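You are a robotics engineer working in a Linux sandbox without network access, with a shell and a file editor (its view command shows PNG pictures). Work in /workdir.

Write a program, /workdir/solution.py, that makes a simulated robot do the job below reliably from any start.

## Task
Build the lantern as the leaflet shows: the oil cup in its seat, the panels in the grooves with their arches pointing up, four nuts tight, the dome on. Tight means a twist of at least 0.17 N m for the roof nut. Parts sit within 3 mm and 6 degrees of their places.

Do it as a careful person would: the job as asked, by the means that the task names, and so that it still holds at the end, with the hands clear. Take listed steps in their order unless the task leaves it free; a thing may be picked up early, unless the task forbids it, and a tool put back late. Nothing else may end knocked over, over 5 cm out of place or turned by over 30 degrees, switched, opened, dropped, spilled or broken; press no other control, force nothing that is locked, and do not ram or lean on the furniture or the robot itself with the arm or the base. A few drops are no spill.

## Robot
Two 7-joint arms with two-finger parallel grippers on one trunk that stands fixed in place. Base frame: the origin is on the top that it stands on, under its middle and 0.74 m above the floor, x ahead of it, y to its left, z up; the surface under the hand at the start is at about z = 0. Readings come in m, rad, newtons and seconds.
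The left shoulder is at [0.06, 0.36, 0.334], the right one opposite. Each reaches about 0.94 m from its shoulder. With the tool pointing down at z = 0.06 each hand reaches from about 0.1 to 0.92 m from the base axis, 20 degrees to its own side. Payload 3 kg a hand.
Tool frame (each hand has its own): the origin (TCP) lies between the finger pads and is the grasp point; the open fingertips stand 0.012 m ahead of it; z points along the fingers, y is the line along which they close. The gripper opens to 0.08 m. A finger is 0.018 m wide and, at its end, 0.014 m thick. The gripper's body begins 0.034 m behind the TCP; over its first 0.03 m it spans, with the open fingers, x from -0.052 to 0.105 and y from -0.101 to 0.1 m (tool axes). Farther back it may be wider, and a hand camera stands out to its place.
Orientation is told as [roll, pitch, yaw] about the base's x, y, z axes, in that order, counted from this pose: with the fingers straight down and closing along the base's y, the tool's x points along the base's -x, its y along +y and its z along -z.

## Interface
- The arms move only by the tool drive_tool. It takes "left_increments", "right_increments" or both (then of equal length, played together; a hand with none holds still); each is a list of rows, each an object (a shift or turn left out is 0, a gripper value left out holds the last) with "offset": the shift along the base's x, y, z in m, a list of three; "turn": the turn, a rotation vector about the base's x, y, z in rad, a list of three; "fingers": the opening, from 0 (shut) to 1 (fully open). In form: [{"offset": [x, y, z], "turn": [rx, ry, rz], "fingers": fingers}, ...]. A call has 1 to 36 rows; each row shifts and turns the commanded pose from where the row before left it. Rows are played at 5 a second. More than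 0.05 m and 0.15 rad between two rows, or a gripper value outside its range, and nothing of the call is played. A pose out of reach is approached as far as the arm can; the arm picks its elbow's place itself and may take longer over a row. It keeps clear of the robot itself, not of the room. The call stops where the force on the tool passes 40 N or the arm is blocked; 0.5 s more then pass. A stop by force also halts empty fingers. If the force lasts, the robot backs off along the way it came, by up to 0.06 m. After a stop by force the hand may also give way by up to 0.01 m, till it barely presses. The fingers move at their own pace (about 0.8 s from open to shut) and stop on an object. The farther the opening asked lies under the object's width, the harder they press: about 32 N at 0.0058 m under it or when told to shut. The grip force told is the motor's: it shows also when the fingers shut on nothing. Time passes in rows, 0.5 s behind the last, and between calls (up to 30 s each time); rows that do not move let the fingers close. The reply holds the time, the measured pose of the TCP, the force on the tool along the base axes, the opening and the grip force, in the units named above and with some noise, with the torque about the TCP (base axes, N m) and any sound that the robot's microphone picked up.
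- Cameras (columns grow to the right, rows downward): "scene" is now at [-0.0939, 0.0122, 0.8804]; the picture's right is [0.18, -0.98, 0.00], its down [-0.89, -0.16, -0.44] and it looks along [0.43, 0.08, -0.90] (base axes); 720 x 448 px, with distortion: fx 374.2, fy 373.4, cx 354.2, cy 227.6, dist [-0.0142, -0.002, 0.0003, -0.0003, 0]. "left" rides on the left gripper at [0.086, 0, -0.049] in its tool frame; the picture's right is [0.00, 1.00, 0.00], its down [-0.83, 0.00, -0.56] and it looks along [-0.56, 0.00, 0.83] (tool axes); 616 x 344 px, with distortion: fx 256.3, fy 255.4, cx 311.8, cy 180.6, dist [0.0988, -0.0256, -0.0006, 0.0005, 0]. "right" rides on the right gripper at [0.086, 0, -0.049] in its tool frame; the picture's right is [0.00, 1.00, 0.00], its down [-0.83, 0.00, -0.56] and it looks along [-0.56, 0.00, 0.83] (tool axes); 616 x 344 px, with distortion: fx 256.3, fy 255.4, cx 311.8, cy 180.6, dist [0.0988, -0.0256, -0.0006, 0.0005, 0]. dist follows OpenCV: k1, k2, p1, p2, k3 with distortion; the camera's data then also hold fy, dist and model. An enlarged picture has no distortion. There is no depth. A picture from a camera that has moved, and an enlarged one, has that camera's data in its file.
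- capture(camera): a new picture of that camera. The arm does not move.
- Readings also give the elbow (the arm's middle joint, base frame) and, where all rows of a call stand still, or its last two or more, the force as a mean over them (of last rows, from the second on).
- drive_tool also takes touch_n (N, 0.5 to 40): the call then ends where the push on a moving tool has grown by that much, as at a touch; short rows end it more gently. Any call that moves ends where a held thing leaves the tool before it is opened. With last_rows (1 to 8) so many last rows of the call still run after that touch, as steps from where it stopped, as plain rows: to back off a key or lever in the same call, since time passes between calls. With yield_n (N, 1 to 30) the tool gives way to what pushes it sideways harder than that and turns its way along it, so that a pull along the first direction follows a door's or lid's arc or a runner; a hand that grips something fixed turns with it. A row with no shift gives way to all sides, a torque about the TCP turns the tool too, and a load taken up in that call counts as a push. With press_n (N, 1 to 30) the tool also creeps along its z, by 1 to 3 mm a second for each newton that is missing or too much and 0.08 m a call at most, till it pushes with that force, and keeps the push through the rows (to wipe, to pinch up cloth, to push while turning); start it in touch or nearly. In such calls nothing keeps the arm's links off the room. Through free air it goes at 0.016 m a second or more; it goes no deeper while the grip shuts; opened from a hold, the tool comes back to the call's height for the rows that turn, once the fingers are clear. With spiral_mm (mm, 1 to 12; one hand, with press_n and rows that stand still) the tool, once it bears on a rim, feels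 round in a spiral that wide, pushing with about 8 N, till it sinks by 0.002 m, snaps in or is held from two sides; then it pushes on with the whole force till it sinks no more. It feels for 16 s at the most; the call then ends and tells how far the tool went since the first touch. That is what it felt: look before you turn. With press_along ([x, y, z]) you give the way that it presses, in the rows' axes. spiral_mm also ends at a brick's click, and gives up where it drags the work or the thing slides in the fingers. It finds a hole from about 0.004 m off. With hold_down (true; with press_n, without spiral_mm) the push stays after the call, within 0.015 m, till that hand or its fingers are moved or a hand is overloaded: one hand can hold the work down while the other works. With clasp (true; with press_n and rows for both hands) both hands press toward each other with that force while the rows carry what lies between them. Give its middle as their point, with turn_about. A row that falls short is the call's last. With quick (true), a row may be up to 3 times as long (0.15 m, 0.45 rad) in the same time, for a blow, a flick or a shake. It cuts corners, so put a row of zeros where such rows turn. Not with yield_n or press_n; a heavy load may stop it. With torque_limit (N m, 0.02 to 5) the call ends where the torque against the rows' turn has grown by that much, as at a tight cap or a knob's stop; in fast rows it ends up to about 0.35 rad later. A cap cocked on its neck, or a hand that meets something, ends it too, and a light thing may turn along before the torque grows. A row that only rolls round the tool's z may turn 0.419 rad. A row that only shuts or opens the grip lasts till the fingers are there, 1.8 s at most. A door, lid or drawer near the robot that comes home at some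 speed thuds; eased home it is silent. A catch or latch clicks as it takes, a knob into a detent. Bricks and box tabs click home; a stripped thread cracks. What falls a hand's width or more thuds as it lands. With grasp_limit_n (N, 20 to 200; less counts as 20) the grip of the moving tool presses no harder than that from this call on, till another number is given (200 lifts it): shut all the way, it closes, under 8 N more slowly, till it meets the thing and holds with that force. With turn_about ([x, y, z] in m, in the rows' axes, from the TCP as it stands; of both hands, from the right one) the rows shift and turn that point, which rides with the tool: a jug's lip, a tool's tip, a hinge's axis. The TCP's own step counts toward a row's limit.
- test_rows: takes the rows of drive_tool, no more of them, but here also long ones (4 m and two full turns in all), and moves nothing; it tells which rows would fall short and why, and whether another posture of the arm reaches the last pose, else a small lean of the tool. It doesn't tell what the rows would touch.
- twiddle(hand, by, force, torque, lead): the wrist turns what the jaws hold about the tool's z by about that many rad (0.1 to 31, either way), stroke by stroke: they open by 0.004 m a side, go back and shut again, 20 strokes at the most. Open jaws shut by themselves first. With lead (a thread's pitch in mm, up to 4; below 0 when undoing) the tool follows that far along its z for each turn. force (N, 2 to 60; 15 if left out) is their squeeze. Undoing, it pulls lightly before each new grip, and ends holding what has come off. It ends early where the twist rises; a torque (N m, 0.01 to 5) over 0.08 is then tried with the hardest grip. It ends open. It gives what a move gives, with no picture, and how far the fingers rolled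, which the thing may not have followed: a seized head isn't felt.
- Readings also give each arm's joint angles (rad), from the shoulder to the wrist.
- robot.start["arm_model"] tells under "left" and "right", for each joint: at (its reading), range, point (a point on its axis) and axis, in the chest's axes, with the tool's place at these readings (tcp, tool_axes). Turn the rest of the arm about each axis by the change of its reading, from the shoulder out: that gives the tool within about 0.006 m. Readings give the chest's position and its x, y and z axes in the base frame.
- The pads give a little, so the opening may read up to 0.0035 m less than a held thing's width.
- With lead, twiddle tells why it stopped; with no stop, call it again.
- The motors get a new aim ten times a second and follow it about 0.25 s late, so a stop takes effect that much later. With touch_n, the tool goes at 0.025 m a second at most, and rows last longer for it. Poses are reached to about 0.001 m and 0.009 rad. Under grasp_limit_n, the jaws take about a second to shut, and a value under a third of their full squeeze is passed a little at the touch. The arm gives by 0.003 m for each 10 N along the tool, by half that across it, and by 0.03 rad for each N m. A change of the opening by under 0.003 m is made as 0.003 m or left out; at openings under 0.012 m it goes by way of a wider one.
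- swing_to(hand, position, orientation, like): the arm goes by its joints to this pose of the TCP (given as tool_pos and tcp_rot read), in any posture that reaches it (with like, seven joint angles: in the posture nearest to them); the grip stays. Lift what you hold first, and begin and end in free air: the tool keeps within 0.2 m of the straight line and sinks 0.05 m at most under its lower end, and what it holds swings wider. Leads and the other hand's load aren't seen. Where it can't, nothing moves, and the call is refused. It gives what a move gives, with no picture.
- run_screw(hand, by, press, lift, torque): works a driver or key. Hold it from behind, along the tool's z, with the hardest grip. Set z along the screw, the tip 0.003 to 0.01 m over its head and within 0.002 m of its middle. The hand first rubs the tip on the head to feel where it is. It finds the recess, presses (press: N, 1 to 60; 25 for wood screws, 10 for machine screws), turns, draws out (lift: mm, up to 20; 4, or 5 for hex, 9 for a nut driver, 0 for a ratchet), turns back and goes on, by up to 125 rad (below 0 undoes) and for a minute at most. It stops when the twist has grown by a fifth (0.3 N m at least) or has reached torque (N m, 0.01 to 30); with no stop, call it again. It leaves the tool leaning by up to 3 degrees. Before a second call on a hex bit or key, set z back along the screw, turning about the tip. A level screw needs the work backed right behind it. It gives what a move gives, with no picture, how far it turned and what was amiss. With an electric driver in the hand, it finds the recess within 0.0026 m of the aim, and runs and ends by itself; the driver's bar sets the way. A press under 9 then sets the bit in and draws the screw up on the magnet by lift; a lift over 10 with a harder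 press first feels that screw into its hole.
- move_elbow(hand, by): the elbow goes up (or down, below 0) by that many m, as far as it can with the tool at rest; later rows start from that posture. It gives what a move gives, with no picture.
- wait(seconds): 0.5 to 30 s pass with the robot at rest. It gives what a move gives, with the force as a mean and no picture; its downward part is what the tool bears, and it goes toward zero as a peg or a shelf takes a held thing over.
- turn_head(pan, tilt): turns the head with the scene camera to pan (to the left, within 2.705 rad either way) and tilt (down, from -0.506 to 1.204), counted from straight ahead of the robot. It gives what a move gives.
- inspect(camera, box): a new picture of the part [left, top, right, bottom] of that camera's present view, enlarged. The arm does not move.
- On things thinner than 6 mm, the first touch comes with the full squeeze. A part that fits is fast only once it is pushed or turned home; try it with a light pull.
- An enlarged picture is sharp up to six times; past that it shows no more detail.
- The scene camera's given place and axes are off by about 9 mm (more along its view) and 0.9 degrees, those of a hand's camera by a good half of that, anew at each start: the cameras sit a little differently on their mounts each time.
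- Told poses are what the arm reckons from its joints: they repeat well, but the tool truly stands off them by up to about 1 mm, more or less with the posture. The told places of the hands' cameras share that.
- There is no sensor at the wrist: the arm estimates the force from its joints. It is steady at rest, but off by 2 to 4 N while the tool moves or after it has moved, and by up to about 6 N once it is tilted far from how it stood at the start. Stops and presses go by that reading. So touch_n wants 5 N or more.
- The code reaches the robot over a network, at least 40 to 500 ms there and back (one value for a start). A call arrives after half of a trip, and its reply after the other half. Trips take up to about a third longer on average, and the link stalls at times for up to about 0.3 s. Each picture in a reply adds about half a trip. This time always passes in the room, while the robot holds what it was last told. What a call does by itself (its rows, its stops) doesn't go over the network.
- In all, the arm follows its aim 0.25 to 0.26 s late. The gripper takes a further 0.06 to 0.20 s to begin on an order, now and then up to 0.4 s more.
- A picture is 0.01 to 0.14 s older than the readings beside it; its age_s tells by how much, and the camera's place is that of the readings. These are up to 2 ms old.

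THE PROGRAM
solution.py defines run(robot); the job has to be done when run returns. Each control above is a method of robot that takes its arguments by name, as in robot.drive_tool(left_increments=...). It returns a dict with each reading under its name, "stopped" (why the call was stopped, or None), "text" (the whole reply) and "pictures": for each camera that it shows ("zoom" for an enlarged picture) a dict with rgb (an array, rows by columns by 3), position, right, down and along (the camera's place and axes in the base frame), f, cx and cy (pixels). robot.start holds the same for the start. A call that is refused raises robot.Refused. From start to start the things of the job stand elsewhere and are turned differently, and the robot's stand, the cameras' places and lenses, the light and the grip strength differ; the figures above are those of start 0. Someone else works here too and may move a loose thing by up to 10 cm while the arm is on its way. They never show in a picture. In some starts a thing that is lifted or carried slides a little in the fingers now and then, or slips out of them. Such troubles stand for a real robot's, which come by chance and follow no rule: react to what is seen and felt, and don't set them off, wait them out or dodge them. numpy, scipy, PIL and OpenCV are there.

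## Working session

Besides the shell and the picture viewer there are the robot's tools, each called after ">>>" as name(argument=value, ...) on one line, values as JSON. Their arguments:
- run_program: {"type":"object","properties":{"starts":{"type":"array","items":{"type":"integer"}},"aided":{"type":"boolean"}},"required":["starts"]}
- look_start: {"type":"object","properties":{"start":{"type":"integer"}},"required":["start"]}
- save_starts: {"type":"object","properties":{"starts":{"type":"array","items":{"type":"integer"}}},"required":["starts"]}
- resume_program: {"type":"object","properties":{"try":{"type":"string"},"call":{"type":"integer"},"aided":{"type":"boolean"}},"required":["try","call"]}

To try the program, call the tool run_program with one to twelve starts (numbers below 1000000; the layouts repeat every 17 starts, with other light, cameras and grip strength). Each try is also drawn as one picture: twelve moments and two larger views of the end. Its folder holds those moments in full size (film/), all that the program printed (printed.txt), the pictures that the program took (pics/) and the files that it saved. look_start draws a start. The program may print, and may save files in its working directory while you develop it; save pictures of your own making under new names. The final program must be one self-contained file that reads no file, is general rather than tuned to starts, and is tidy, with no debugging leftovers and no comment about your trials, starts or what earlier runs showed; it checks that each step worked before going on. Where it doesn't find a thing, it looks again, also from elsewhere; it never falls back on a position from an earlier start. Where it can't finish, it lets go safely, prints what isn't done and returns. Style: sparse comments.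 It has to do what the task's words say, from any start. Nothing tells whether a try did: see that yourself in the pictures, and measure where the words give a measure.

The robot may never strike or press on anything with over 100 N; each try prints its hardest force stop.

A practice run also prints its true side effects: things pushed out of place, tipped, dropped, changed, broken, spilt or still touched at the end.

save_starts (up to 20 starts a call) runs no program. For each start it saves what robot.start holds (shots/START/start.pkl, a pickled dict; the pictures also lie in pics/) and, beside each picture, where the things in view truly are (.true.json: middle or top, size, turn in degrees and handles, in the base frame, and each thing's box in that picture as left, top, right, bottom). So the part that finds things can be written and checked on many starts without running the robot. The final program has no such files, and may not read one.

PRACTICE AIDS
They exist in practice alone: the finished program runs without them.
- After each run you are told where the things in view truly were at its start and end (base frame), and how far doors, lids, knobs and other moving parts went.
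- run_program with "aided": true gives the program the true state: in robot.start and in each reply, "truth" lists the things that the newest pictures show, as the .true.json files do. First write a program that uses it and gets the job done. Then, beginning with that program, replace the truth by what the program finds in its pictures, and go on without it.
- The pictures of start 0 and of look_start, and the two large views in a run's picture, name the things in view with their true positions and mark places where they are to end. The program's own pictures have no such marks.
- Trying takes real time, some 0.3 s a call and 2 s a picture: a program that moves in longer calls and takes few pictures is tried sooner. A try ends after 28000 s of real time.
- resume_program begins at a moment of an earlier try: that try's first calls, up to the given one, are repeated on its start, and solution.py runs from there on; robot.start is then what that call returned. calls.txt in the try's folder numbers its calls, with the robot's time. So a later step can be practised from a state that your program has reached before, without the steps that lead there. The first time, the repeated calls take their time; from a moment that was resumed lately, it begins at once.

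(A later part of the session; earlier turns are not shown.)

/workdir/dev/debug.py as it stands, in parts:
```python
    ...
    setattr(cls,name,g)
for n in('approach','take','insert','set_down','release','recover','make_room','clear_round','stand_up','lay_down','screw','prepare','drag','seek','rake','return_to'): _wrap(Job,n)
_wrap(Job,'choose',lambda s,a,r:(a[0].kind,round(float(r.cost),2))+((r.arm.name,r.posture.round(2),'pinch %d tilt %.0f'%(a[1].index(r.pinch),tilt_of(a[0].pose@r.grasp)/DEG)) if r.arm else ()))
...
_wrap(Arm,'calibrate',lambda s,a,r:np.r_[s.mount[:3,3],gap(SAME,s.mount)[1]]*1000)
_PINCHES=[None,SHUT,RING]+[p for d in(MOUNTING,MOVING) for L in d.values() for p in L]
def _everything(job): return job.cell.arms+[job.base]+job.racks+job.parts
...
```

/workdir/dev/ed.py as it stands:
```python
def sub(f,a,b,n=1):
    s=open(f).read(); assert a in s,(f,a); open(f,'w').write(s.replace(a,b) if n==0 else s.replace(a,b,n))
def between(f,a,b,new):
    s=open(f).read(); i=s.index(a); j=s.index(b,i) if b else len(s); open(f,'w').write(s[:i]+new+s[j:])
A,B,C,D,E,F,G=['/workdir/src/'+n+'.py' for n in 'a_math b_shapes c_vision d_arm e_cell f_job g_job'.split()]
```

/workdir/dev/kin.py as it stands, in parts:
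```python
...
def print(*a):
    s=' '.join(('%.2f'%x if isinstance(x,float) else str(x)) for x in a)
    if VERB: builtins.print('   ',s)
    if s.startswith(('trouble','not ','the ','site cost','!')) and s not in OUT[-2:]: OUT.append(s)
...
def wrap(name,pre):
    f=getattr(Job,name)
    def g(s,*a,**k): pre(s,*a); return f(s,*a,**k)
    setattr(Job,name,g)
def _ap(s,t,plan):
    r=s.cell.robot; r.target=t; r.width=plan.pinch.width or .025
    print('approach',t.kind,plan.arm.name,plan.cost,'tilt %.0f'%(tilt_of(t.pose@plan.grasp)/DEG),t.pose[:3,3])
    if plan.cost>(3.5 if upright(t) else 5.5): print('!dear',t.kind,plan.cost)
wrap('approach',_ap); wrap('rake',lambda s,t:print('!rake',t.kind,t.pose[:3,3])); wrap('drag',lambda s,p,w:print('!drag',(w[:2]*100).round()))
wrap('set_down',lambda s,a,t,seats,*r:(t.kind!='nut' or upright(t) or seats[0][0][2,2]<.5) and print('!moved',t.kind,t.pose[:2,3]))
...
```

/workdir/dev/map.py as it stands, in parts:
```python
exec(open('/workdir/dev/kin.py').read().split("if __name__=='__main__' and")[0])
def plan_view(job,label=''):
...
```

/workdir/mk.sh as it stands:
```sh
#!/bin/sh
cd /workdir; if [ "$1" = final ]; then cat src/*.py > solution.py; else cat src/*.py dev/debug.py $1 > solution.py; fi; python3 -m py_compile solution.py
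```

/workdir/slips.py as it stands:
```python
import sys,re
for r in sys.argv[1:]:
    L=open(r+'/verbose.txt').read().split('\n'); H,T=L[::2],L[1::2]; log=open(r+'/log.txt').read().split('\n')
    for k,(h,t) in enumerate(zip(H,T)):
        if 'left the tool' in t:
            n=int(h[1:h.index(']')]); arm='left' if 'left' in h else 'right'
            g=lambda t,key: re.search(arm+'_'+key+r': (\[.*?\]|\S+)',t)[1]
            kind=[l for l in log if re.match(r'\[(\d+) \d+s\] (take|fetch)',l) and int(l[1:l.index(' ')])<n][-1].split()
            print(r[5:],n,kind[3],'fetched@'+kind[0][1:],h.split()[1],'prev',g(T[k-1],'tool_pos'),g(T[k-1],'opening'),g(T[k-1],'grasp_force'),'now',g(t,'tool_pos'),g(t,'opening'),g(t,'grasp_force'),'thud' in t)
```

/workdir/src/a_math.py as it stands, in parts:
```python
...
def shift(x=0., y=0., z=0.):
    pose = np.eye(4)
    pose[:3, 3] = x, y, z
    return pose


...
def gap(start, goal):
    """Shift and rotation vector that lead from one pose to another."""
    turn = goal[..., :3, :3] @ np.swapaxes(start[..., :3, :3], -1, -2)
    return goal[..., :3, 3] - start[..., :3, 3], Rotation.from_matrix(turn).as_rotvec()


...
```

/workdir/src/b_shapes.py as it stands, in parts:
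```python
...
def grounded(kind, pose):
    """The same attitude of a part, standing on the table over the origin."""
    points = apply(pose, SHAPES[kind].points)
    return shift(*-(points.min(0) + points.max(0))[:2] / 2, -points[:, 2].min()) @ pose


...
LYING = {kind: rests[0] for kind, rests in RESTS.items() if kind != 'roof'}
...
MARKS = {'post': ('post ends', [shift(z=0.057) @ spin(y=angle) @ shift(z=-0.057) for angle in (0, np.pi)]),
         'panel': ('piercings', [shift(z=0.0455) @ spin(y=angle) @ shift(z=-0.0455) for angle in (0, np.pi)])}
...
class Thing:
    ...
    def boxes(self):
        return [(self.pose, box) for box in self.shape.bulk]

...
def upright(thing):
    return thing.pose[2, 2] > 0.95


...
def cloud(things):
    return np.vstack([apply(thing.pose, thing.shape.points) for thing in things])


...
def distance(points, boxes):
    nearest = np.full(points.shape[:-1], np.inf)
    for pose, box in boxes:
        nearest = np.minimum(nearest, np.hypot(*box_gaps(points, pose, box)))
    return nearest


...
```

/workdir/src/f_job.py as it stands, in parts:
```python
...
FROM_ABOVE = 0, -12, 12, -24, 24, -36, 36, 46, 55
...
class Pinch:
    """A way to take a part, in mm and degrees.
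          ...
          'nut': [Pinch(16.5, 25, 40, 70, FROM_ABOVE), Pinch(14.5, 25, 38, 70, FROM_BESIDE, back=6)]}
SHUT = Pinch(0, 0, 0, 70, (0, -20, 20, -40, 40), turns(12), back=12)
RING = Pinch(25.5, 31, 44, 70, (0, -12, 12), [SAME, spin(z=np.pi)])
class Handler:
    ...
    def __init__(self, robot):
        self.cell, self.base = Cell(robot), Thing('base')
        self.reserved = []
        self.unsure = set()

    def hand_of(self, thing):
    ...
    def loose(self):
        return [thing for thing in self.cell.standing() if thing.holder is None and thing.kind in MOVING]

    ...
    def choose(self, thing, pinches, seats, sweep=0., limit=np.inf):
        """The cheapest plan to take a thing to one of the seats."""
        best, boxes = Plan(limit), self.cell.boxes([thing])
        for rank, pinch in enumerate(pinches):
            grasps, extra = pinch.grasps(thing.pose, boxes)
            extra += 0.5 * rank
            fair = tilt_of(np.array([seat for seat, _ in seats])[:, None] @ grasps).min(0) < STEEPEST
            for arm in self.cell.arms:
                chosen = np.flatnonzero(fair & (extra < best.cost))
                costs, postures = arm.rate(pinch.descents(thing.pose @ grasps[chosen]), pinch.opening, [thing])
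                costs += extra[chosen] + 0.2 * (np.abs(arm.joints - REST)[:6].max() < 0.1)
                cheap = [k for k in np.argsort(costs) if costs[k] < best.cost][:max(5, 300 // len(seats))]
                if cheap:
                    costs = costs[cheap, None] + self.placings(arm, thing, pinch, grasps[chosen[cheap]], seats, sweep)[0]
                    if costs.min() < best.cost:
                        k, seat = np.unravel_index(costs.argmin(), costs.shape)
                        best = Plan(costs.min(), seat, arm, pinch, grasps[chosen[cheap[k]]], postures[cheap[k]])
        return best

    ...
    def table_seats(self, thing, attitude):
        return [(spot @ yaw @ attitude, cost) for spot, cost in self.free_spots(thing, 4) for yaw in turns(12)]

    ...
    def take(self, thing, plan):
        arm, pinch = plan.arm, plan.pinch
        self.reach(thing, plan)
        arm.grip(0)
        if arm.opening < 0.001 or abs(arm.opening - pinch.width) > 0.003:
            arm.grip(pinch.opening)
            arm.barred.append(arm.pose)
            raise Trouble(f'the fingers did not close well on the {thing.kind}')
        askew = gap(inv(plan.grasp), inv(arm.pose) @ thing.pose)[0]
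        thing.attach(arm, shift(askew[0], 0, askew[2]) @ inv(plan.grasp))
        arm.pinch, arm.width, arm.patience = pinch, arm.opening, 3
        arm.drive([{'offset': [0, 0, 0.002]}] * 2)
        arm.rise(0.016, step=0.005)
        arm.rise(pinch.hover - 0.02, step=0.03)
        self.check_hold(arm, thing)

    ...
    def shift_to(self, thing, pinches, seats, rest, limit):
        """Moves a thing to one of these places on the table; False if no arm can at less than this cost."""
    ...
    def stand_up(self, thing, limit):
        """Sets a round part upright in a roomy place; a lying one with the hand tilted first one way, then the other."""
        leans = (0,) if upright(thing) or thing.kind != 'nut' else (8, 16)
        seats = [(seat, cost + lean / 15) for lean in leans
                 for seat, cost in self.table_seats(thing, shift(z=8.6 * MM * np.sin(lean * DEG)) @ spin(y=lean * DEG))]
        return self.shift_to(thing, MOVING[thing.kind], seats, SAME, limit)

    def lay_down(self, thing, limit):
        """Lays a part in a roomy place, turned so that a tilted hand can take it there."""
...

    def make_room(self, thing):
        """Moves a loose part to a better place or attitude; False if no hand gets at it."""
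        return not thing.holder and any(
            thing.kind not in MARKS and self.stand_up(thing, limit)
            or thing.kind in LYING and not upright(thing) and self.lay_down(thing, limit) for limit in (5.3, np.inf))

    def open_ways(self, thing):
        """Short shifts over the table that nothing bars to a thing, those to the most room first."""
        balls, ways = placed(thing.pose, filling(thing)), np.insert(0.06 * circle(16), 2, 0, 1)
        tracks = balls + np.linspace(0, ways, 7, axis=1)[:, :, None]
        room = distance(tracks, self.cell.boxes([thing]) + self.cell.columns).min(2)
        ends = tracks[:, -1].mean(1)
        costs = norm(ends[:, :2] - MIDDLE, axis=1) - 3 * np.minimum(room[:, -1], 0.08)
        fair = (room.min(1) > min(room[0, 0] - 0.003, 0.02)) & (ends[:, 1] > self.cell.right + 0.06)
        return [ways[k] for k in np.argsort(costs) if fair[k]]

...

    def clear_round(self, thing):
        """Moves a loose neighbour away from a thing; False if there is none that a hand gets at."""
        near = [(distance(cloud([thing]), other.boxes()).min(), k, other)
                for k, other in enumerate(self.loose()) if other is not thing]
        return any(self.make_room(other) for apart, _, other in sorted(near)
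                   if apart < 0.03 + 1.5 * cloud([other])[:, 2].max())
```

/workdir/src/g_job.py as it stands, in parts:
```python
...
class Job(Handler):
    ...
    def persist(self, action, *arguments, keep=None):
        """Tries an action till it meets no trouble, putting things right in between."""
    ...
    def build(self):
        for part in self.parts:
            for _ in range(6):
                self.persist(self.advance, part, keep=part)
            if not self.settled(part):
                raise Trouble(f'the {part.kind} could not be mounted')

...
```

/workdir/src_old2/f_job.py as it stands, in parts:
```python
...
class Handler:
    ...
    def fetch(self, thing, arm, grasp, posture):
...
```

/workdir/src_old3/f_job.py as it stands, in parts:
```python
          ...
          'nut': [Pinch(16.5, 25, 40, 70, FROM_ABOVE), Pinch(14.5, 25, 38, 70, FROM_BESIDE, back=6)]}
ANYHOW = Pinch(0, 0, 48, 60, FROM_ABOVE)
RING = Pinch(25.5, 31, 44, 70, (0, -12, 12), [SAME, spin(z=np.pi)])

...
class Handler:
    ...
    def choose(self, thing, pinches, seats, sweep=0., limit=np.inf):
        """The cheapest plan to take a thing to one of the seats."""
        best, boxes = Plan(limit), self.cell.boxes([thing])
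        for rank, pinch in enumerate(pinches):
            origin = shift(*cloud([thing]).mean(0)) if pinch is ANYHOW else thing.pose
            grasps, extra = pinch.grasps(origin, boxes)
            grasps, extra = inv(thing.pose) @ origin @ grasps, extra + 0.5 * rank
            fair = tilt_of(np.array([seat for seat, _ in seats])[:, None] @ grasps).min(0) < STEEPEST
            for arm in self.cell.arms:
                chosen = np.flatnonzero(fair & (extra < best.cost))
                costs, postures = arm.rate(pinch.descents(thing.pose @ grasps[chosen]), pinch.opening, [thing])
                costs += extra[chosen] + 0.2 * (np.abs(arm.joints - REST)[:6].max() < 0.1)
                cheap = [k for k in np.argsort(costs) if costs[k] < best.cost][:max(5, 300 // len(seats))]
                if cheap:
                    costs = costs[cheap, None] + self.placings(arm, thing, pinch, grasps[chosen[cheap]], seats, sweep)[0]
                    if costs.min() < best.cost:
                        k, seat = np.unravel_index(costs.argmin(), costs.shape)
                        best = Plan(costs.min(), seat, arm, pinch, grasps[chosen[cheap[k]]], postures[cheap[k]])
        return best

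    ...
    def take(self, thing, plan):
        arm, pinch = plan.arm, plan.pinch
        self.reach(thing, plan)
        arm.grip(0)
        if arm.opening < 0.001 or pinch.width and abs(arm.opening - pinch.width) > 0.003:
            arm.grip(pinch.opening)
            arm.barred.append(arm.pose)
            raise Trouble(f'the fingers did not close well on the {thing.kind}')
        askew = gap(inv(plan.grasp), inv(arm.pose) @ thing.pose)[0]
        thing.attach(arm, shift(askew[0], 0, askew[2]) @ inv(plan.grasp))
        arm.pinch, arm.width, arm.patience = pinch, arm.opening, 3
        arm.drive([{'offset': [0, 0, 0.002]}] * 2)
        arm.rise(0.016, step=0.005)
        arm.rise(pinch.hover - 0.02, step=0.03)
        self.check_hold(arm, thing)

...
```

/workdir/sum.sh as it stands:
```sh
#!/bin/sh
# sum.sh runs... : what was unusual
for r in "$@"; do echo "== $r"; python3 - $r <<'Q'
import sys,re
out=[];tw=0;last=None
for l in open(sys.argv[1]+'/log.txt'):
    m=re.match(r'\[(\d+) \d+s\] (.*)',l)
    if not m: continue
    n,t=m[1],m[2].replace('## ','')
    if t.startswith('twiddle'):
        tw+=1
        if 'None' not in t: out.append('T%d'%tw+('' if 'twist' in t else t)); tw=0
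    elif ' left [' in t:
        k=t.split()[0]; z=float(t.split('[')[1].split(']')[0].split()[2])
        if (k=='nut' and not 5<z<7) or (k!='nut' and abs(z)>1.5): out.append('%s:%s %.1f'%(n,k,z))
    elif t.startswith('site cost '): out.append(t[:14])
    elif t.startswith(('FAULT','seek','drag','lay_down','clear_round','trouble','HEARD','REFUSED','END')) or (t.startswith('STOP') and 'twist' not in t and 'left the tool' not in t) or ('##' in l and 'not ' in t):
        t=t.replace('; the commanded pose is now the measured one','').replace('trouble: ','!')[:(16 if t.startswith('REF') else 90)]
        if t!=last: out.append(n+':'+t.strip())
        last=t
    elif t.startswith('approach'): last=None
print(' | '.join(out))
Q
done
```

View /workdir/v/a.png

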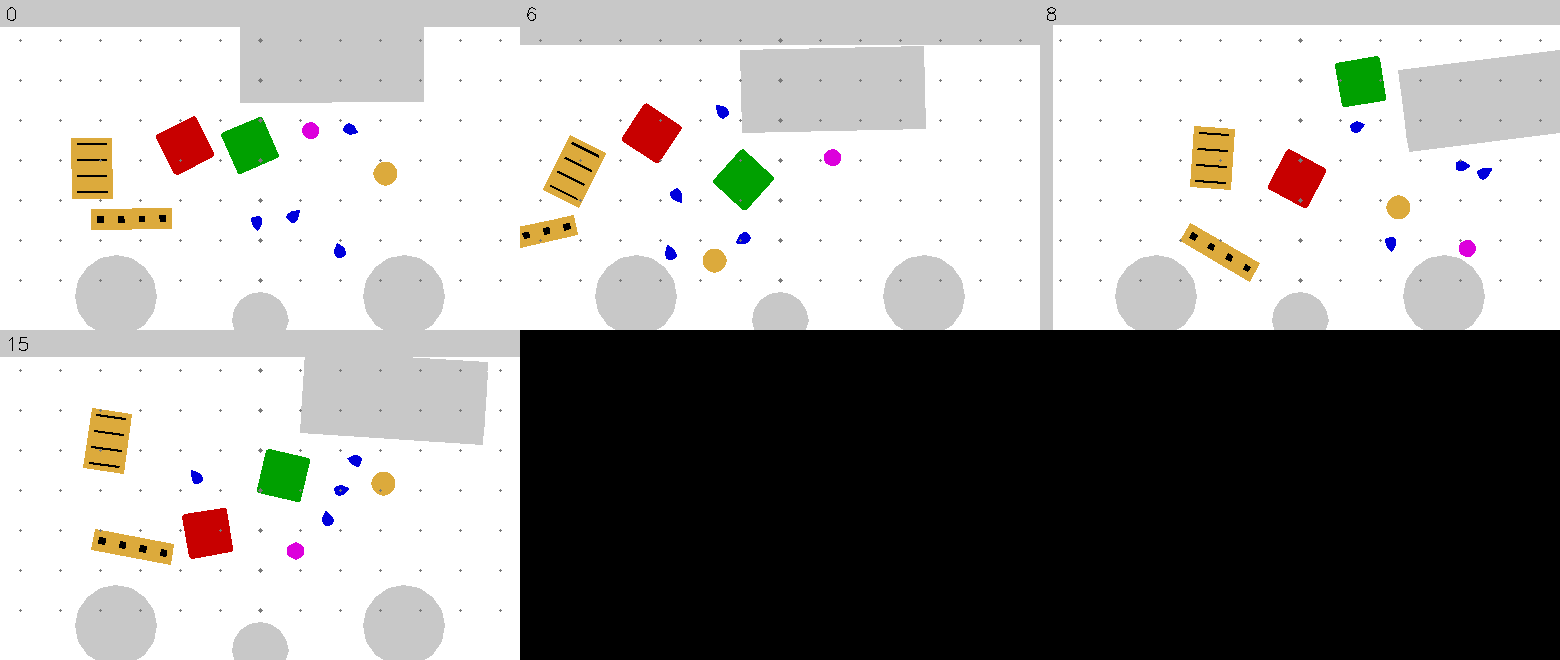

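```bash
cd /workdir && cat > /tmp/e6.py <<'EOF'
exec(open('/workdir/dev/ed.py').read())
sub(F,"SHUT = Pinch(","ANYHOW = Pinch(0, 0, 48, 60, FROM_ABOVE)\nSHUT = Pinch(")
sub(F,"""            grasps, extra = pinch.grasps(thing.pose, boxes)
            extra += 0.5 * rank
""","""            origin = shift(*cloud([thing]).mean(0)) if pinch is ANYHOW else thing.pose
            grasps, extra = pinch.grasps(origin, boxes)
            grasps, extra = inv(thing.pose) @ origin @ grasps, extra + 0.5 * rank
""")
sub(F,"if arm.opening < 0.001 or abs(arm.opening - pinch.width) > 0.003:","if arm.opening < 0.001 or pinch.width and abs(arm.opening - pinch.width) > 0.003:")
between(F,"    def make_room(","    def open_ways(",'''    def fetch(self, thing, limit):
        """Takes a part any way round and puts it in a roomy place."""
        return self.shift_to(thing, [ANYHOW], self.table_seats(thing, grounded(thing.kind, thing.pose)), None, limit)

    def make_room(self, thing):
        """Moves a loose part to a better place or attitude; False if no hand gets at it."""
        return not thing.holder and any(
            thing.kind not in MARKS and self.stand_up(thing, limit)
            or thing.kind in LYING and not upright(thing) and self.lay_down(thing, limit)
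            or thing.kind == 'nut' and self.fetch(thing, limit) for limit in (5.3, np.inf))

''')
between(F,"    def clear_round(","",'''    def clear_round(self, thing):
        """Moves a loose neighbour away from a thing; False if there is none left that a hand gets at."""
        for other in sorted(self.loose(), key=lambda other: norm(gap(thing.pose, other.pose)[0])):
            near = distance(cloud([thing]), other.boxes()).min() < 0.03 + 1.5 * cloud([other])[:, 2].max()
            if near and other is not thing and (thing, other) not in self.parted and self.make_room(other):
                self.parted.add((thing, other))
                return True
        return False
''')
sub(F,"        self.unsure = set()\n","        self.unsure, self.parted = set(), set()\n")
sub(G,"            for _ in range(6):\n                self.persist(self.advance","            for _ in range(10):\n                self.persist(self.advance")
sub('/workdir/dev/debug.py','[None,SHUT,RING]','[None,ANYHOW,RING]')
sub('/workdir/dev/debug.py',"'rake',","'rake','fetch',")
sub('/workdir/dev/kin.py',"wrap('approach',_ap);","wrap('approach',lambda s,t,p:(_ap(s,t,p),p.pinch is ANYHOW and print('!anyhow')));")
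sub('/workdir/sum.sh',"'lay_down',","'lay_down','rake','fetch','return_to',")
EOF
python3 /tmp/e6.py && ./mk.sh && python3 dev/kin.py 0 6 8 15 2>&1 | cut -c1-300; grep -c "" runs/032_start1/log.txt
```

```text
0 OK 46s 432 !moved nut [0.26 0.01] | !anyhow | !moved nut [ 0.48 -0.21]
6 OK 46s 500 !moved nut [0.21 0.08] | !anyhow | !moved nut [0.15 0.27] | !moved nut [0.51 0.14] | !moved nut [0.32 0.27] | !moved nut [ 0.31 -0.17]
15 OK 43s 432 !anyhow | !moved nut [ 0.47 -0.25] | !moved nut [ 0.4  -0.19]
8 OK 55s 500 !moved nut [ 0.2  -0.23] | !anyhow | !moved nut [ 0.39 -0.39] | !moved nut [ 0.36 -0.45] | !moved nut [ 0.48 -0.13] | !moved nut [0.55 0.08] | !moved nut [ 0.35 -0.18] | !dear cup 4.24 | !dear post 3.56
392
```

>>> run_program(starts=[0,6,8,15,1,14], aided=true)

```text
start 0: the program ran to its end; ended at 1529 s after 771 calls; force stops 0; side effects: none; picture: runs/034_start0/film.png
truly, at the start (base frame, m): lantern base middle [0.436, 0.186, 0.009], turned 117.0 degrees; oil cup middle [0.473, -0.128, 0.013], turned -3.0 degrees; lantern roof middle [0.437, 0.024, 0.009], turned -157.0 degrees; grooved post middle [0.251, 0.398, 0.064], turned -89.0 degrees; pierced panel middle [0.318, 0.419, 0.052], turned -90.0 degrees; grooved post middle [0.252, 0.346, 0.064], turned -89.0 degrees; pierced panel middle [0.358, 0.419, 0.052], turned -90.0 degrees; grooved post middle [0.252, 0.294, 0.064], turned -89.0 degrees; pierced panel middle [0.398, 0.419, 0.052], turned -90.0 degrees; grooved post middle [0.253, 0.242, 0.064], turned -89.0 degrees; pierced panel middle [0.438, 0.42, 0.052], turned -90.0 degrees; lantern dome middle [0.366, -0.313, 0.039], turned 72.0 degrees; roof nut middle [0.26, -0.088, 0.012], turned -47.0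 degrees; roof nut middle [0.474, -0.229, 0.012], turned -112.0 degrees; roof nut middle [0.173, -0.201, 0.012], turned 14.0 degrees; roof nut middle [0.239, 0.006, 0.012], turned -176.0 degrees
truly, at the end (base frame, m): lantern base middle [0.435, 0.184, 0.009], turned 118.0 degrees; lantern roof middle [0.436, 0.185, 0.114], turned -62.0 degrees; grooved post middle [0.38, 0.201, 0.06], turned -66.0 degrees; pierced panel middle [0.454, 0.148, 0.059], turned 29.0 degrees; grooved post middle [0.49, 0.167, 0.06], turned 115.0 degrees; pierced panel middle [0.471, 0.203, 0.059], turned 118.0 degrees; grooved post middle [0.452, 0.239, 0.06], turned -156.0 degrees; pierced panel middle [0.416, 0.221, 0.059], turned -151.0 degrees; grooved post middle [0.418, 0.129, 0.06], turned 24.0 degrees; pierced panel middle [0.399, 0.165, 0.059], turned 118.0 degrees; lantern dome middle [0.436, 0.184, 0.155], turned 56.0 degrees; roof nut middle [0.49, 0.167, 0.126], turned -91.0 degrees; roof nut middle [0.38, 0.201, 0.126], turned -174.0 degrees; roof nut middle [0.452, 0.239, 0.126], turned -73.0 degrees; roof nut middle [0.418, 0.129, 0.126], turned -132.0 degrees

start 6: the program ran to its end; ended at 2074 s after 1578 calls; force stops 0; side effects: none; picture: runs/034_start6/film.png
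truly, at the start (base frame, m): lantern base middle [0.467, 0.321, 0.009], turned 147.0 degrees; oil cup middle [0.407, -0.131, 0.013], turned 87.0 degrees; lantern roof middle [0.351, 0.092, 0.009], turned -42.0 degrees; pierced panel middle [0.317, 0.542, 0.052], turned -117.0 degrees; pierced panel middle [0.353, 0.524, 0.052], turned -117.0 degrees; pierced panel middle [0.388, 0.506, 0.052], turned -117.0 degrees; grooved post middle [0.233, 0.533, 0.064], turned -78.0 degrees; pierced panel middle [0.424, 0.488, 0.052], turned -117.0 degrees; lantern dome middle [0.147, 0.161, 0.039], turned -93.0 degrees; roof nut middle [0.31, 0.256, 0.012], turned -145.0 degrees; roof nut middle [0.524, 0.147, 0.012], turned 39.0 degrees; roof nut middle [0.168, 0.273, 0.012], turned 17.0 degrees; roof nut middle [0.201, 0.09, 0.012], turned 125.0 degrees; lantern leaflet middle [0.573, -0.124, 0.133], turned -88.0 degrees; panel rack middle [0.369, 0.516, 0.011], turned -117.0 degrees
truly, at the end (base frame, m): lantern base middle [0.467, 0.323, 0.009], turned 144.0 degrees; oil cup middle [0.467, 0.324, 0.026], turned -82.0 degrees; lantern roof middle [0.338, 0.158, 0.009], turned 50.0 degrees; grooved post middle [0.46, 0.384, 0.06], turned -126.0 degrees; pierced panel middle [0.489, 0.353, 0.059], turned 150.0 degrees; grooved post middle [0.524, 0.333, 0.06], turned 148.0 degrees; pierced panel middle [0.433, 0.347, 0.063], turned -127.0 degrees; grooved post middle [0.407, 0.311, 0.06], turned -126.0 degrees; pierced panel middle [0.441, 0.287, 0.058], turned 145.0 degrees; grooved post middle [0.475, 0.264, 0.06], turned 54.0 degrees; pierced panel middle [0.501, 0.299, 0.059], turned -126.0 degrees; lantern dome middle [0.147, 0.161, 0.039], turned -93.0 degrees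; roof nut middle [0.26, 0.02, 0.017], turned 115.0 degrees; roof nut middle [0.301, -0.163, 0.017], turned -90.0 degrees; roof nut middle [0.219, -0.039, 0.017], turned 92.0 degrees; roof nut middle [0.302, -0.062, 0.017], turned -62.0 degrees
[1564] not finished: too many troubles in one step
[1578] not done: a roof is not in its place
[1578] not done: a nut is not tight
[1578] not done: a nut is not tight
[1578] not done: a nut is not tight
[1578] not done: a nut is not tight
[1578] not done: a dome is not in its place

start 8: the program ran to its end; ended at 1109 s after 784 calls; force stops 0; side effects: jl panel1 is still touched; picture: runs/034_start8/film.png
truly, at the start (base frame, m): lantern base middle [0.354, 0.011, 0.009], turned -28.0 degrees; oil cup middle [0.184, -0.42, 0.013], turned 14.0 degrees; lantern roof middle [0.596, -0.147, 0.009], turned 100.0 degrees; grooved post middle [0.212, 0.265, 0.064], turned -120.0 degrees; pierced panel middle [0.344, 0.226, 0.052], turned -94.0 degrees; grooved post middle [0.186, 0.221, 0.064], turned -120.0 degrees; pierced panel middle [0.384, 0.223, 0.052], turned -94.0 degrees; grooved post middle [0.16, 0.176, 0.064], turned -120.0 degrees; pierced panel middle [0.424, 0.221, 0.052], turned -94.0 degrees; grooved post middle [0.134, 0.131, 0.064], turned -120.0 degrees; pierced panel middle [0.463, 0.218, 0.052], turned -94.0 degrees; lantern dome middle [0.279, -0.246, 0.039], turned 98.0 degrees; roof nut middle [0.383, -0.407, 0.012], turned -91.0 degrees; roof nut middle [0.367, -0.463, 0.012], turned -60.0 degrees; roof nut middle [0.193, -0.229, 0.012], turned -176.0 degrees; roof nut middle [0.485, -0.141, 0.012], turned -72.0 degrees
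truly, at the end (base frame, m): lantern base middle [0.354, 0.011, 0.009], turned -28.0 degrees; oil cup middle [0.355, 0.01, 0.026], turned 31.0 degrees; lantern roof middle [0.596, -0.147, 0.009], turned 100.0 degrees; grooved post middle [0.338, 0.066, 0.06], turned -118.0 degrees; pierced panel middle [0.374, 0.047, 0.059], turned -28.0 degrees; grooved post middle [0.299, -0.006, 0.06], turned -28.0 degrees; pierced panel middle [0.391, -0.015, 0.183], turned -114.0 degrees; grooved post middle [0.41, 0.027, 0.06], turned 152.0 degrees; pierced panel middle [0.431, 0.22, 0.051], turned -94.0 degrees; grooved post middle [0.371, -0.045, 0.06], turned -118.0 degrees; pierced panel middle [0.47, 0.217, 0.052], turned -94.0 degrees; lantern dome middle [0.279, -0.246, 0.039], turned 98.0 degrees; roof nut middle [0.579, -0.001, 0.017], turned -143.0 degrees; roof nut middle [0.362, -0.159, 0.012], turned 32.0 degrees; roof nut middle [0.599, 0.178, 0.017], turned -138.0 degrees; roof nut middle [0.501, 0.44, 0.017], turned -60.0 degrees
[782] not finished: too many troubles in one step
[784] not done: a panel is not in its place
[784] not done: a panel is not in its place
[784] not done: a panel is not in its place
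[784] not done: a roof is not in its place
[784] not done: a nut is not tight
[784] not done: a nut is not tight
[784] not done: a nut is not tight
[784] not done: a nut is not tight
[784] not done: a dome is not in its place

start 15: the program ran to its end; ended at 1386 s after 666 calls; force stops 0; side effects: none; picture: runs/034_start15/film.png
truly, at the start (base frame, m): lantern base middle [0.293, 0.132, 0.009], turned 10.0 degrees; oil cup middle [0.248, -0.086, 0.013], turned 48.0 degrees; lantern roof middle [0.435, -0.057, 0.009], turned 77.0 degrees; grooved post middle [0.273, 0.396, 0.064], turned -101.0 degrees; pierced panel middle [0.461, 0.39, 0.052], turned -98.0 degrees; grooved post middle [0.263, 0.345, 0.064], turned -101.0 degrees; pierced panel middle [0.501, 0.384, 0.052], turned -98.0 degrees; grooved post middle [0.253, 0.294, 0.064], turned -101.0 degrees; pierced panel middle [0.541, 0.379, 0.052], turned -98.0 degrees; grooved post middle [0.243, 0.243, 0.064], turned -101.0 degrees; pierced panel middle [0.58, 0.373, 0.052], turned -98.0 degrees; lantern dome middle [0.415, -0.308, 0.039], turned 165.0 degrees; roof nut middle [0.329, -0.168, 0.012], turned 11.0 degrees; roof nut middle [0.399, -0.205, 0.012], turned -77.0 degrees; roof nut middle [0.433, 0.16, 0.012], turned 38.0 degrees; roof nut middle [0.474, -0.234, 0.012], turned 74.0 degrees
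truly, at the end (base frame, m): lantern base middle [0.293, 0.132, 0.009], turned 10.0 degrees; oil cup middle [0.292, 0.132, 0.026], turned -62.0 degrees; lantern roof middle [0.293, 0.132, 0.114], turned -170.0 degrees; grooved post middle [0.34, 0.099, 0.06], turned 98.0 degrees; pierced panel middle [0.286, 0.172, 0.059], turned -169.0 degrees; pierced panel middle [0.252, 0.125, 0.059], turned 101.0 degrees; grooved post middle [0.245, 0.165, 0.06], turned -84.0 degrees; pierced panel middle [0.333, 0.139, 0.059], turned 100.0 degrees; grooved post middle [0.259, 0.085, 0.06], turned 6.0 degrees; pierced panel middle [0.3, 0.092, 0.059], turned -170.0 degrees; lantern dome middle [0.293, 0.133, 0.155], turned -170.0 degrees; roof nut middle [0.326, 0.18, 0.125], turned -100.0 degrees; roof nut middle [0.245, 0.164, 0.126], turned -157.0 degrees; roof nut middle [0.34, 0.099, 0.125], turned 179.0 degrees; roof nut middle [0.259, 0.085, 0.126], turned -117.0 degrees

start 1: the program ran to its end; ended at 4068 s after 1797 calls; force stops 0; side effects: none; picture: runs/034_start1/film.png
truly, at the start (base frame, m): lantern base middle [0.611, 0.323, 0.009], turned -41.0 degrees; oil cup middle [0.39, 0.227, 0.013], turned 31.0 degrees; lantern roof middle [0.424, 0.047, 0.009], turned -91.0 degrees; pierced panel middle [0.325, 0.388, 0.052], turned -58.0 degrees; pierced panel middle [0.359, 0.409, 0.052], turned -58.0 degrees; pierced panel middle [0.393, 0.43, 0.052], turned -58.0 degrees; pierced panel middle [0.427, 0.451, 0.052], turned -58.0 degrees; lantern dome middle [0.5, 0.173, 0.039], turned -172.0 degrees; roof nut middle [0.46, -0.103, 0.012], turned -175.0 degrees; roof nut middle [0.274, 0.168, 0.012], turned 99.0 degrees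; roof nut middle [0.22, 0.192, 0.012], turned 13.0 degrees; roof nut middle [0.087, 0.101, 0.012], turned -175.0 degrees; panel rack middle [0.374, 0.419, 0.011], turned -58.0 degrees; post rack middle [0.22, 0.526, 0.008], turned -80.0 degrees; lantern leaflet middle [0.622, -0.238, 0.133], turned -92.0 degrees
truly, at the end (base frame, m): lantern base middle [0.567, 0.322, 0.009], turned -55.0 degrees; oil cup middle [0.568, 0.322, 0.026], turned 51.0 degrees; lantern roof middle [0.566, 0.322, 0.114], turned -145.0 degrees; grooved post middle [0.577, 0.38, 0.06], turned -146.0 degrees; pierced panel middle [0.484, 0.389, 0.019], turned 48.0 degrees; grooved post middle [0.624, 0.313, 0.06], turned 122.0 degrees; pierced panel middle [0.591, 0.289, 0.059], turned 35.0 degrees; grooved post middle [0.557, 0.265, 0.06], turned 33.0 degrees; pierced panel middle [0.601, 0.347, 0.059], turned -54.0 degrees; grooved post middle [0.51, 0.332, 0.06], turned 123.0 degrees; pierced panel middle [0.487, 0.252, 0.008], turned 168.0 degrees; lantern dome middle [0.566, 0.322, 0.155], turned -17.0 degrees; roof nut middle [0.624, 0.313, 0.125], turned -173.0 degrees; roof nut middle [0.557, 0.265, 0.125], turned 116.0 degrees; roof nut middle [0.51, 0.332, 0.125], turned -21.0 degrees; roof nut middle [0.577, 0.38, 0.125], turned -20.0 degrees

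start 14: the program ran to its end; ended at 1660 s after 718 calls; force stops 0; side effects: none; picture: runs/034_start14/film.png
truly, at the start (base frame, m): lantern base middle [0.183, -0.181, 0.009], turned -144.0 degrees; oil cup middle [0.434, -0.272, 0.013], turned 2.0 degrees; lantern roof middle [0.479, -0.1, 0.009], turned -152.0 degrees; grooved post middle [0.142, 0.188, 0.064], turned -78.0 degrees; pierced panel middle [0.486, 0.052, 0.052], turned -90.0 degrees; grooved post middle [0.153, 0.137, 0.064], turned -78.0 degrees; pierced panel middle [0.526, 0.052, 0.052], turned -90.0 degrees; grooved post middle [0.164, 0.086, 0.064], turned -78.0 degrees; pierced panel middle [0.566, 0.052, 0.052], turned -90.0 degrees; grooved post middle [0.175, 0.036, 0.064], turned -78.0 degrees; pierced panel middle [0.606, 0.051, 0.052], turned -90.0 degrees; lantern dome middle [0.478, -0.358, 0.039], turned 13.0 degrees; roof nut middle [0.641, -0.202, 0.012], turned 175.0 degrees; roof nut middle [0.354, -0.248, 0.012], turned 54.0 degrees; roof nut middle [0.343, -0.165, 0.012], turned 12.0 degrees; roof nut middle [0.334, -0.51, 0.012], turned 137.0 degrees
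truly, at the end (base frame, m): lantern base middle [0.275, -0.102, 0.009], turned -149.0 degrees; lantern roof middle [0.275, -0.101, 0.114], turned -59.0 degrees; grooved post middle [0.219, -0.087, 0.06], turned -62.0 degrees; pierced panel middle [0.31, -0.081, 0.059], turned -59.0 degrees; grooved post middle [0.289, -0.046, 0.06], turned -152.0 degrees; pierced panel middle [0.296, -0.137, 0.059], turned -150.0 degrees; grooved post middle [0.261, -0.157, 0.06], turned 29.0 degrees; pierced panel middle [0.254, -0.066, 0.059], turned -149.0 degrees; grooved post middle [0.331, -0.116, 0.06], turned 120.0 degrees; pierced panel middle [0.24, -0.122, 0.059], turned -58.0 degrees; lantern dome middle [0.275, -0.101, 0.155], turned -1.0 degrees; roof nut middle [0.261, -0.157, 0.126], turned -173.0 degrees; roof nut middle [0.219, -0.087, 0.126], turned -82.0 degrees; roof nut middle [0.289, -0.046, 0.125], turned 3.0 degrees; roof nut middle [0.331, -0.116, 0.125], turned 23.0 degrees
```

```bash
cd /workdir; ./sum.sh runs/034_start0 runs/034_start15 runs/034_start14 runs/034_start8 | cut -c1-2500; python3 slips.py runs/034_start8;  python3 slips.py runs/034_start6; python3 slips.py runs/034_start1
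```

```text
== runs/034_start0
49:!the nut is not where it was | 52:seek nut | 91:lay_down nut | 110:lay_down nut | 110:fetch nut | 119:!stopped in row 4 (left hand): the held thing left the tool | 124:seek nut | 142:lay_down nut | 368:HEARD swing_to thud | 368:!stopped (right hand): the held thing left the tool | 372:seek panel | 392:lay_down panel | 485:panel 3.9 | 523:!stopped in row 4 (left hand): the held thing left the tool | 526:!the left hand fell short of its goal | 529:seek nut | 566:nut 4.8 | T5 | T5 | T5 | T5 | 771:END cpu 128.17639406
== runs/034_start15
48:!the nut is not where it was | 51:seek nut | 89:lay_down nut | 89:fetch nut | 110:seek nut | 129:lay_down nut | 459:nut 4.9 | T5 | T5 | T5 | T5 | 666:END cpu 99.543167633
== runs/034_start14
22:drag | 36:lay_down nut | 134:REFUSED swing_to | 265:post 11.7 | 274:post 11.3 | 439:nut 4.8 | T6 | T5 | 533:!stopped in row 2 (left hand): the held thing left the tool | 538:seek nut | T5 | 615:!stopped in row 4 (left hand): the held thing left the tool | 620:seek nut | T5 | 717:END cpu 172.991596602
== runs/034_start8
23:lay_down nut | 44:lay_down nut | 44:fetch nut | 69:seek nut | 88:lay_down nut | 88:fetch nut | 110:seek nut | 131:lay_down nut | 162:!stopped in row 1 (right hand): the held thing left the tool | 167:seek nut | 185:lay_down nut | 216:!the nut cannot be made out in the fingers | 227:seek nut | 245:lay_down nut | 313:!stopped (left hand): the held thing left the tool | 318:seek nut | 337:lay_down nut | 476:post 10.4 | 533:panel 92.2 | 542:panel 91.6 | 551:panel 91.5 | 560:panel 91.4 | 569:panel 91.5 | 578:panel 91.5 | 580:!the panel does not go into its place | 594:panel 92.0 | 603:panel 91.9 | 612:panel 92.3 | 621:panel 91.1 | 630:panel 91.7 | 639:panel 91.6 | 655:panel 91.6 | 664:panel 91.2 | 673:panel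 91.3 | 682:panel 91.6 | 691:panel 91.3 | 700:panel 91.4 | 716:panel 91.5 | 725:panel 91.2 | 734:panel 91.4 | 743:panel 91.9 | 752:panel 90.8 | 761:panel 91.2 | 768:!the panel cannot be brought to its place as it is held | 782:not finished: too many troubles in one step | 784:the right hand stays where it is: the panel cannot be brought to its place as it is held | 784:not done: a panel is not in its place | 784:not done: a roof is not in its place | 784:not done: a nut is not tight | 784:not done: a dome is not in its place | 784:END cpu 145.824188415
034_start8 162 nut fetched@156 drive_tool prev [0.5812, 0.0616, 0.0375] 0.0185 0.1 now [0.5812, 0.0615, 0.0401] 0.0 19.1 False
034_start8 313 nut fetched@306 swing_to prev [0.3604, -0.1605, 0.0868] 0.0241 26.0 now [0.4085, -0.1576, 0.0874] 0.0 18.8 False
034_start6 259 nut fetched@254 drive_tool prev [0.2806, 0.0258, 0.0209] 0.0241 42.1 now [0.2802, 0.0268, 0.0374] 0.0 32.5 False
034_start6 518 post fetched@451 drive_tool prev [0.5204, 0.3365, 0.1347] 0.0046 41.8 now [0.5205, 0.3366, 0.1502] 0.0 32.8 False
034_start1 977 panel fetched@971 drive_tool prev [0.3697, 0.2673, 0.0348] 0.0733 24.0 now [0.3702, 0.2669, 0.0844] 0.002 0.0 True
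034_start1 1112 panel fetched@1107 drive_tool prev [0.4518, 0.3986, 0.0248] 0.0737 24.3 now [0.4519, 0.3983, 0.0404] 0.0398 0.0 False
```

```bash
cd /workdir && ./sum.sh runs/034_start6 runs/034_start1 | cut -c1-5000
```

```text
== runs/034_start6
40:lay_down nut | 60:lay_down nut | 60:fetch nut | 81:seek nut | 99:lay_down nut | 99:fetch nut | 121:seek nut | 139:lay_down nut | 218:!the nut cannot be made out in the fingers | 229:seek nut | 259:!stopped in row 4 (right hand): the held thing left the tool | 264:seek nut | 329:cup 3.8 | 338:cup 2.6 | 363:post 10.5 | 372:post 10.3 | 381:post 9.0 | 390:post 10.4 | 399:post 10.3 | 408:post 10.2 | 410:!the post does not go into its place | 424:post 10.3 | 433:post 10.1 | 467:post 16.5 | 476:post 16.3 | 485:post 16.5 | 494:post 16.3 | 503:post 16.5 | 512:post 16.3 | 514:!the post does not go into its place | 518:!stopped in row 1 (left hand): the held thing left the tool | 523:seek post | 557:post -1.8 | 570:!the post has its grooves on other sides than was planned for | 593:post 1.7 | 693:panel 92.2 | 702:panel 91.9 | 711:panel 91.9 | 722:panel 4.9 | 773:roof 12.7 | 782:roof 12.4 | 791:roof 12.7 | 800:roof 12.6 | 809:roof 12.6 | 818:roof 12.7 | 820:!the roof does not go into its place | 834:roof 11.9 | 843:roof 11.3 | 852:roof 11.5 | 861:roof 11.7 | 870:roof 11.8 | 879:roof 11.7 | 895:roof 11.7 | 904:roof 11.7 | 913:roof 11.7 | 922:roof 12.0 | 931:roof 11.7 | 940:roof 11.7 | 956:roof 11.8 | 965:roof 11.6 | 974:roof 12.6 | 983:roof 11.5 | 992:roof 12.1 | 1001:roof 12.2 | 1015:seek roof | 1053:roof 11.8 | 1062:roof 11.8 | 1071:roof 11.7 | 1080:roof 11.8 | 1089:roof 11.5 | 1098:roof 11.9 | 1100:!the roof does not go into its place | 1114:roof 11.6 | 1123:roof 11.9 | 1132:roof 11.7 | 1141:roof 11.6 | 1150:roof 12.3 | 1159:roof 11.0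 | 1175:roof 11.2 | 1184:roof 11.9 | 1193:roof 11.8 | 1202:roof 12.2 | 1211:roof 11.7 | 1220:roof 11.8 | 1236:roof 11.7 | 1245:roof 12.1 | 1254:roof 11.9 | 1263:roof 12.8 | 1272:roof 12.0 | 1281:roof 12.7 | 1295:seek roof | 1334:roof 12.0 | 1343:roof 12.4 | 1352:roof 12.6 | 1361:roof 12.3 | 1370:roof 12.4 | 1379:roof 12.5 | 1381:!the roof does not go into its place | 1395:roof 12.7 | 1404:roof 12.7 | 1413:roof 12.7 | 1422:roof 12.6 | 1431:roof 12.7 | 1440:roof 13.0 | 1456:roof 12.2 | 1465:roof 12.6 | 1474:roof 12.7 | 1483:roof 12.8 | 1492:roof 12.9 | 1501:roof 12.7 | 1517:roof 12.8 | 1526:roof 12.8 | 1535:roof 12.7 | 1544:roof 12.7 | 1553:roof 12.9 | 1562:roof 12.5 | 1564:not finished: too many troubles in one step | 1578:not done: a roof is not in its place | 1578:not done: a nut is not tight | 1578:not done: a dome is not in its place | 1578:END cpu 235.778698243
== runs/034_start1
37:drag | 50:lay_down nut | 222:post 7.7 | 256:post -3.5 | 302:panel 91.2 | 311:panel 91.6 | 320:panel 91.3 | 329:panel 91.3 | 338:panel 91.0 | 347:panel 91.3 | 349:!the panel does not go into its place | 363:panel 91.0 | 372:panel 91.0 | 381:panel 91.1 | 390:panel 91.1 | 399:panel 90.9 | 408:panel 91.2 | 424:panel 91.3 | 433:panel 91.2 | 442:panel 90.5 | 451:panel 90.3 | 460:panel 90.2 | 469:panel 90.9 | 482:panel 90.7 | 491:panel 90.5 | 500:panel 91.1 | 509:panel 90.8 | 518:panel 90.8 | 527:panel 90.8 | 540:seek panel | 557:lay_down panel | 599:panel 41.6 | 608:panel 39.7 | 617:panel 40.4 | 705:panel 67.1 | 714:panel 67.1 | 723:panel 67.5 | 732:panel 67.4 | 741:panel 67.6 | 750:panel 67.7 | 752:!the panel does not go into its place | 766:panel 68.0 | 775:panel 67.9 | 784:panel 67.9 | 793:panel 67.9 | 802:panel 66.8 | 811:panel 67.7 | 827:panel 67.9 | 836:panel 67.7 | 845:panel 66.9 | 854:panel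 66.5 | 863:panel 67.0 | 872:panel 66.6 | 888:panel 67.3 | 897:panel 67.3 | 906:panel 67.3 | 915:panel 67.2 | 924:panel 66.7 | 933:panel 67.3 | 947:seek panel | 966:lay_down panel | 977:HEARD drive_tool thud | 977:!stopped in row 2 (right hand): the held thing left the tool | 982:seek panel | 1001:lay_down panel | 1045:panel 39.4 | 1054:panel 39.6 | 1063:panel 40.0 | 1078:!the panel is not seen in its place | 1080:seek panel | 1112:!stopped in row 4 (left hand): the held thing left the tool | 1117:seek panel | 1158:panel 39.4 | 1167:panel 39.9 | 1176:panel 39.6 | 1185:panel 39.9 | 1194:panel 39.9 | 1203:panel 40.1 | 1205:!the panel does not go into its place | 1220:panel 40.8 | 1229:panel 41.0 | 1238:panel 40.3 | 1247:panel 40.4 | 1256:panel 40.7 | 1292:roof 11.8 | 1301:roof 12.0 | 1335:nut 3.0 | T18 | 1423:nut 4.0 | T17 | 1509:nut 3.8 | T27 | 1626:STOP drive_tool stopped in row 3 (right hand): it sank and bears again, or is held from tw | 1687:!the right hand fell short of its goal | 1691:return_to nut | 1695:!the base is not where it was | 1705:return_to nut | T34 | 1797:END cpu 254.38526564
```

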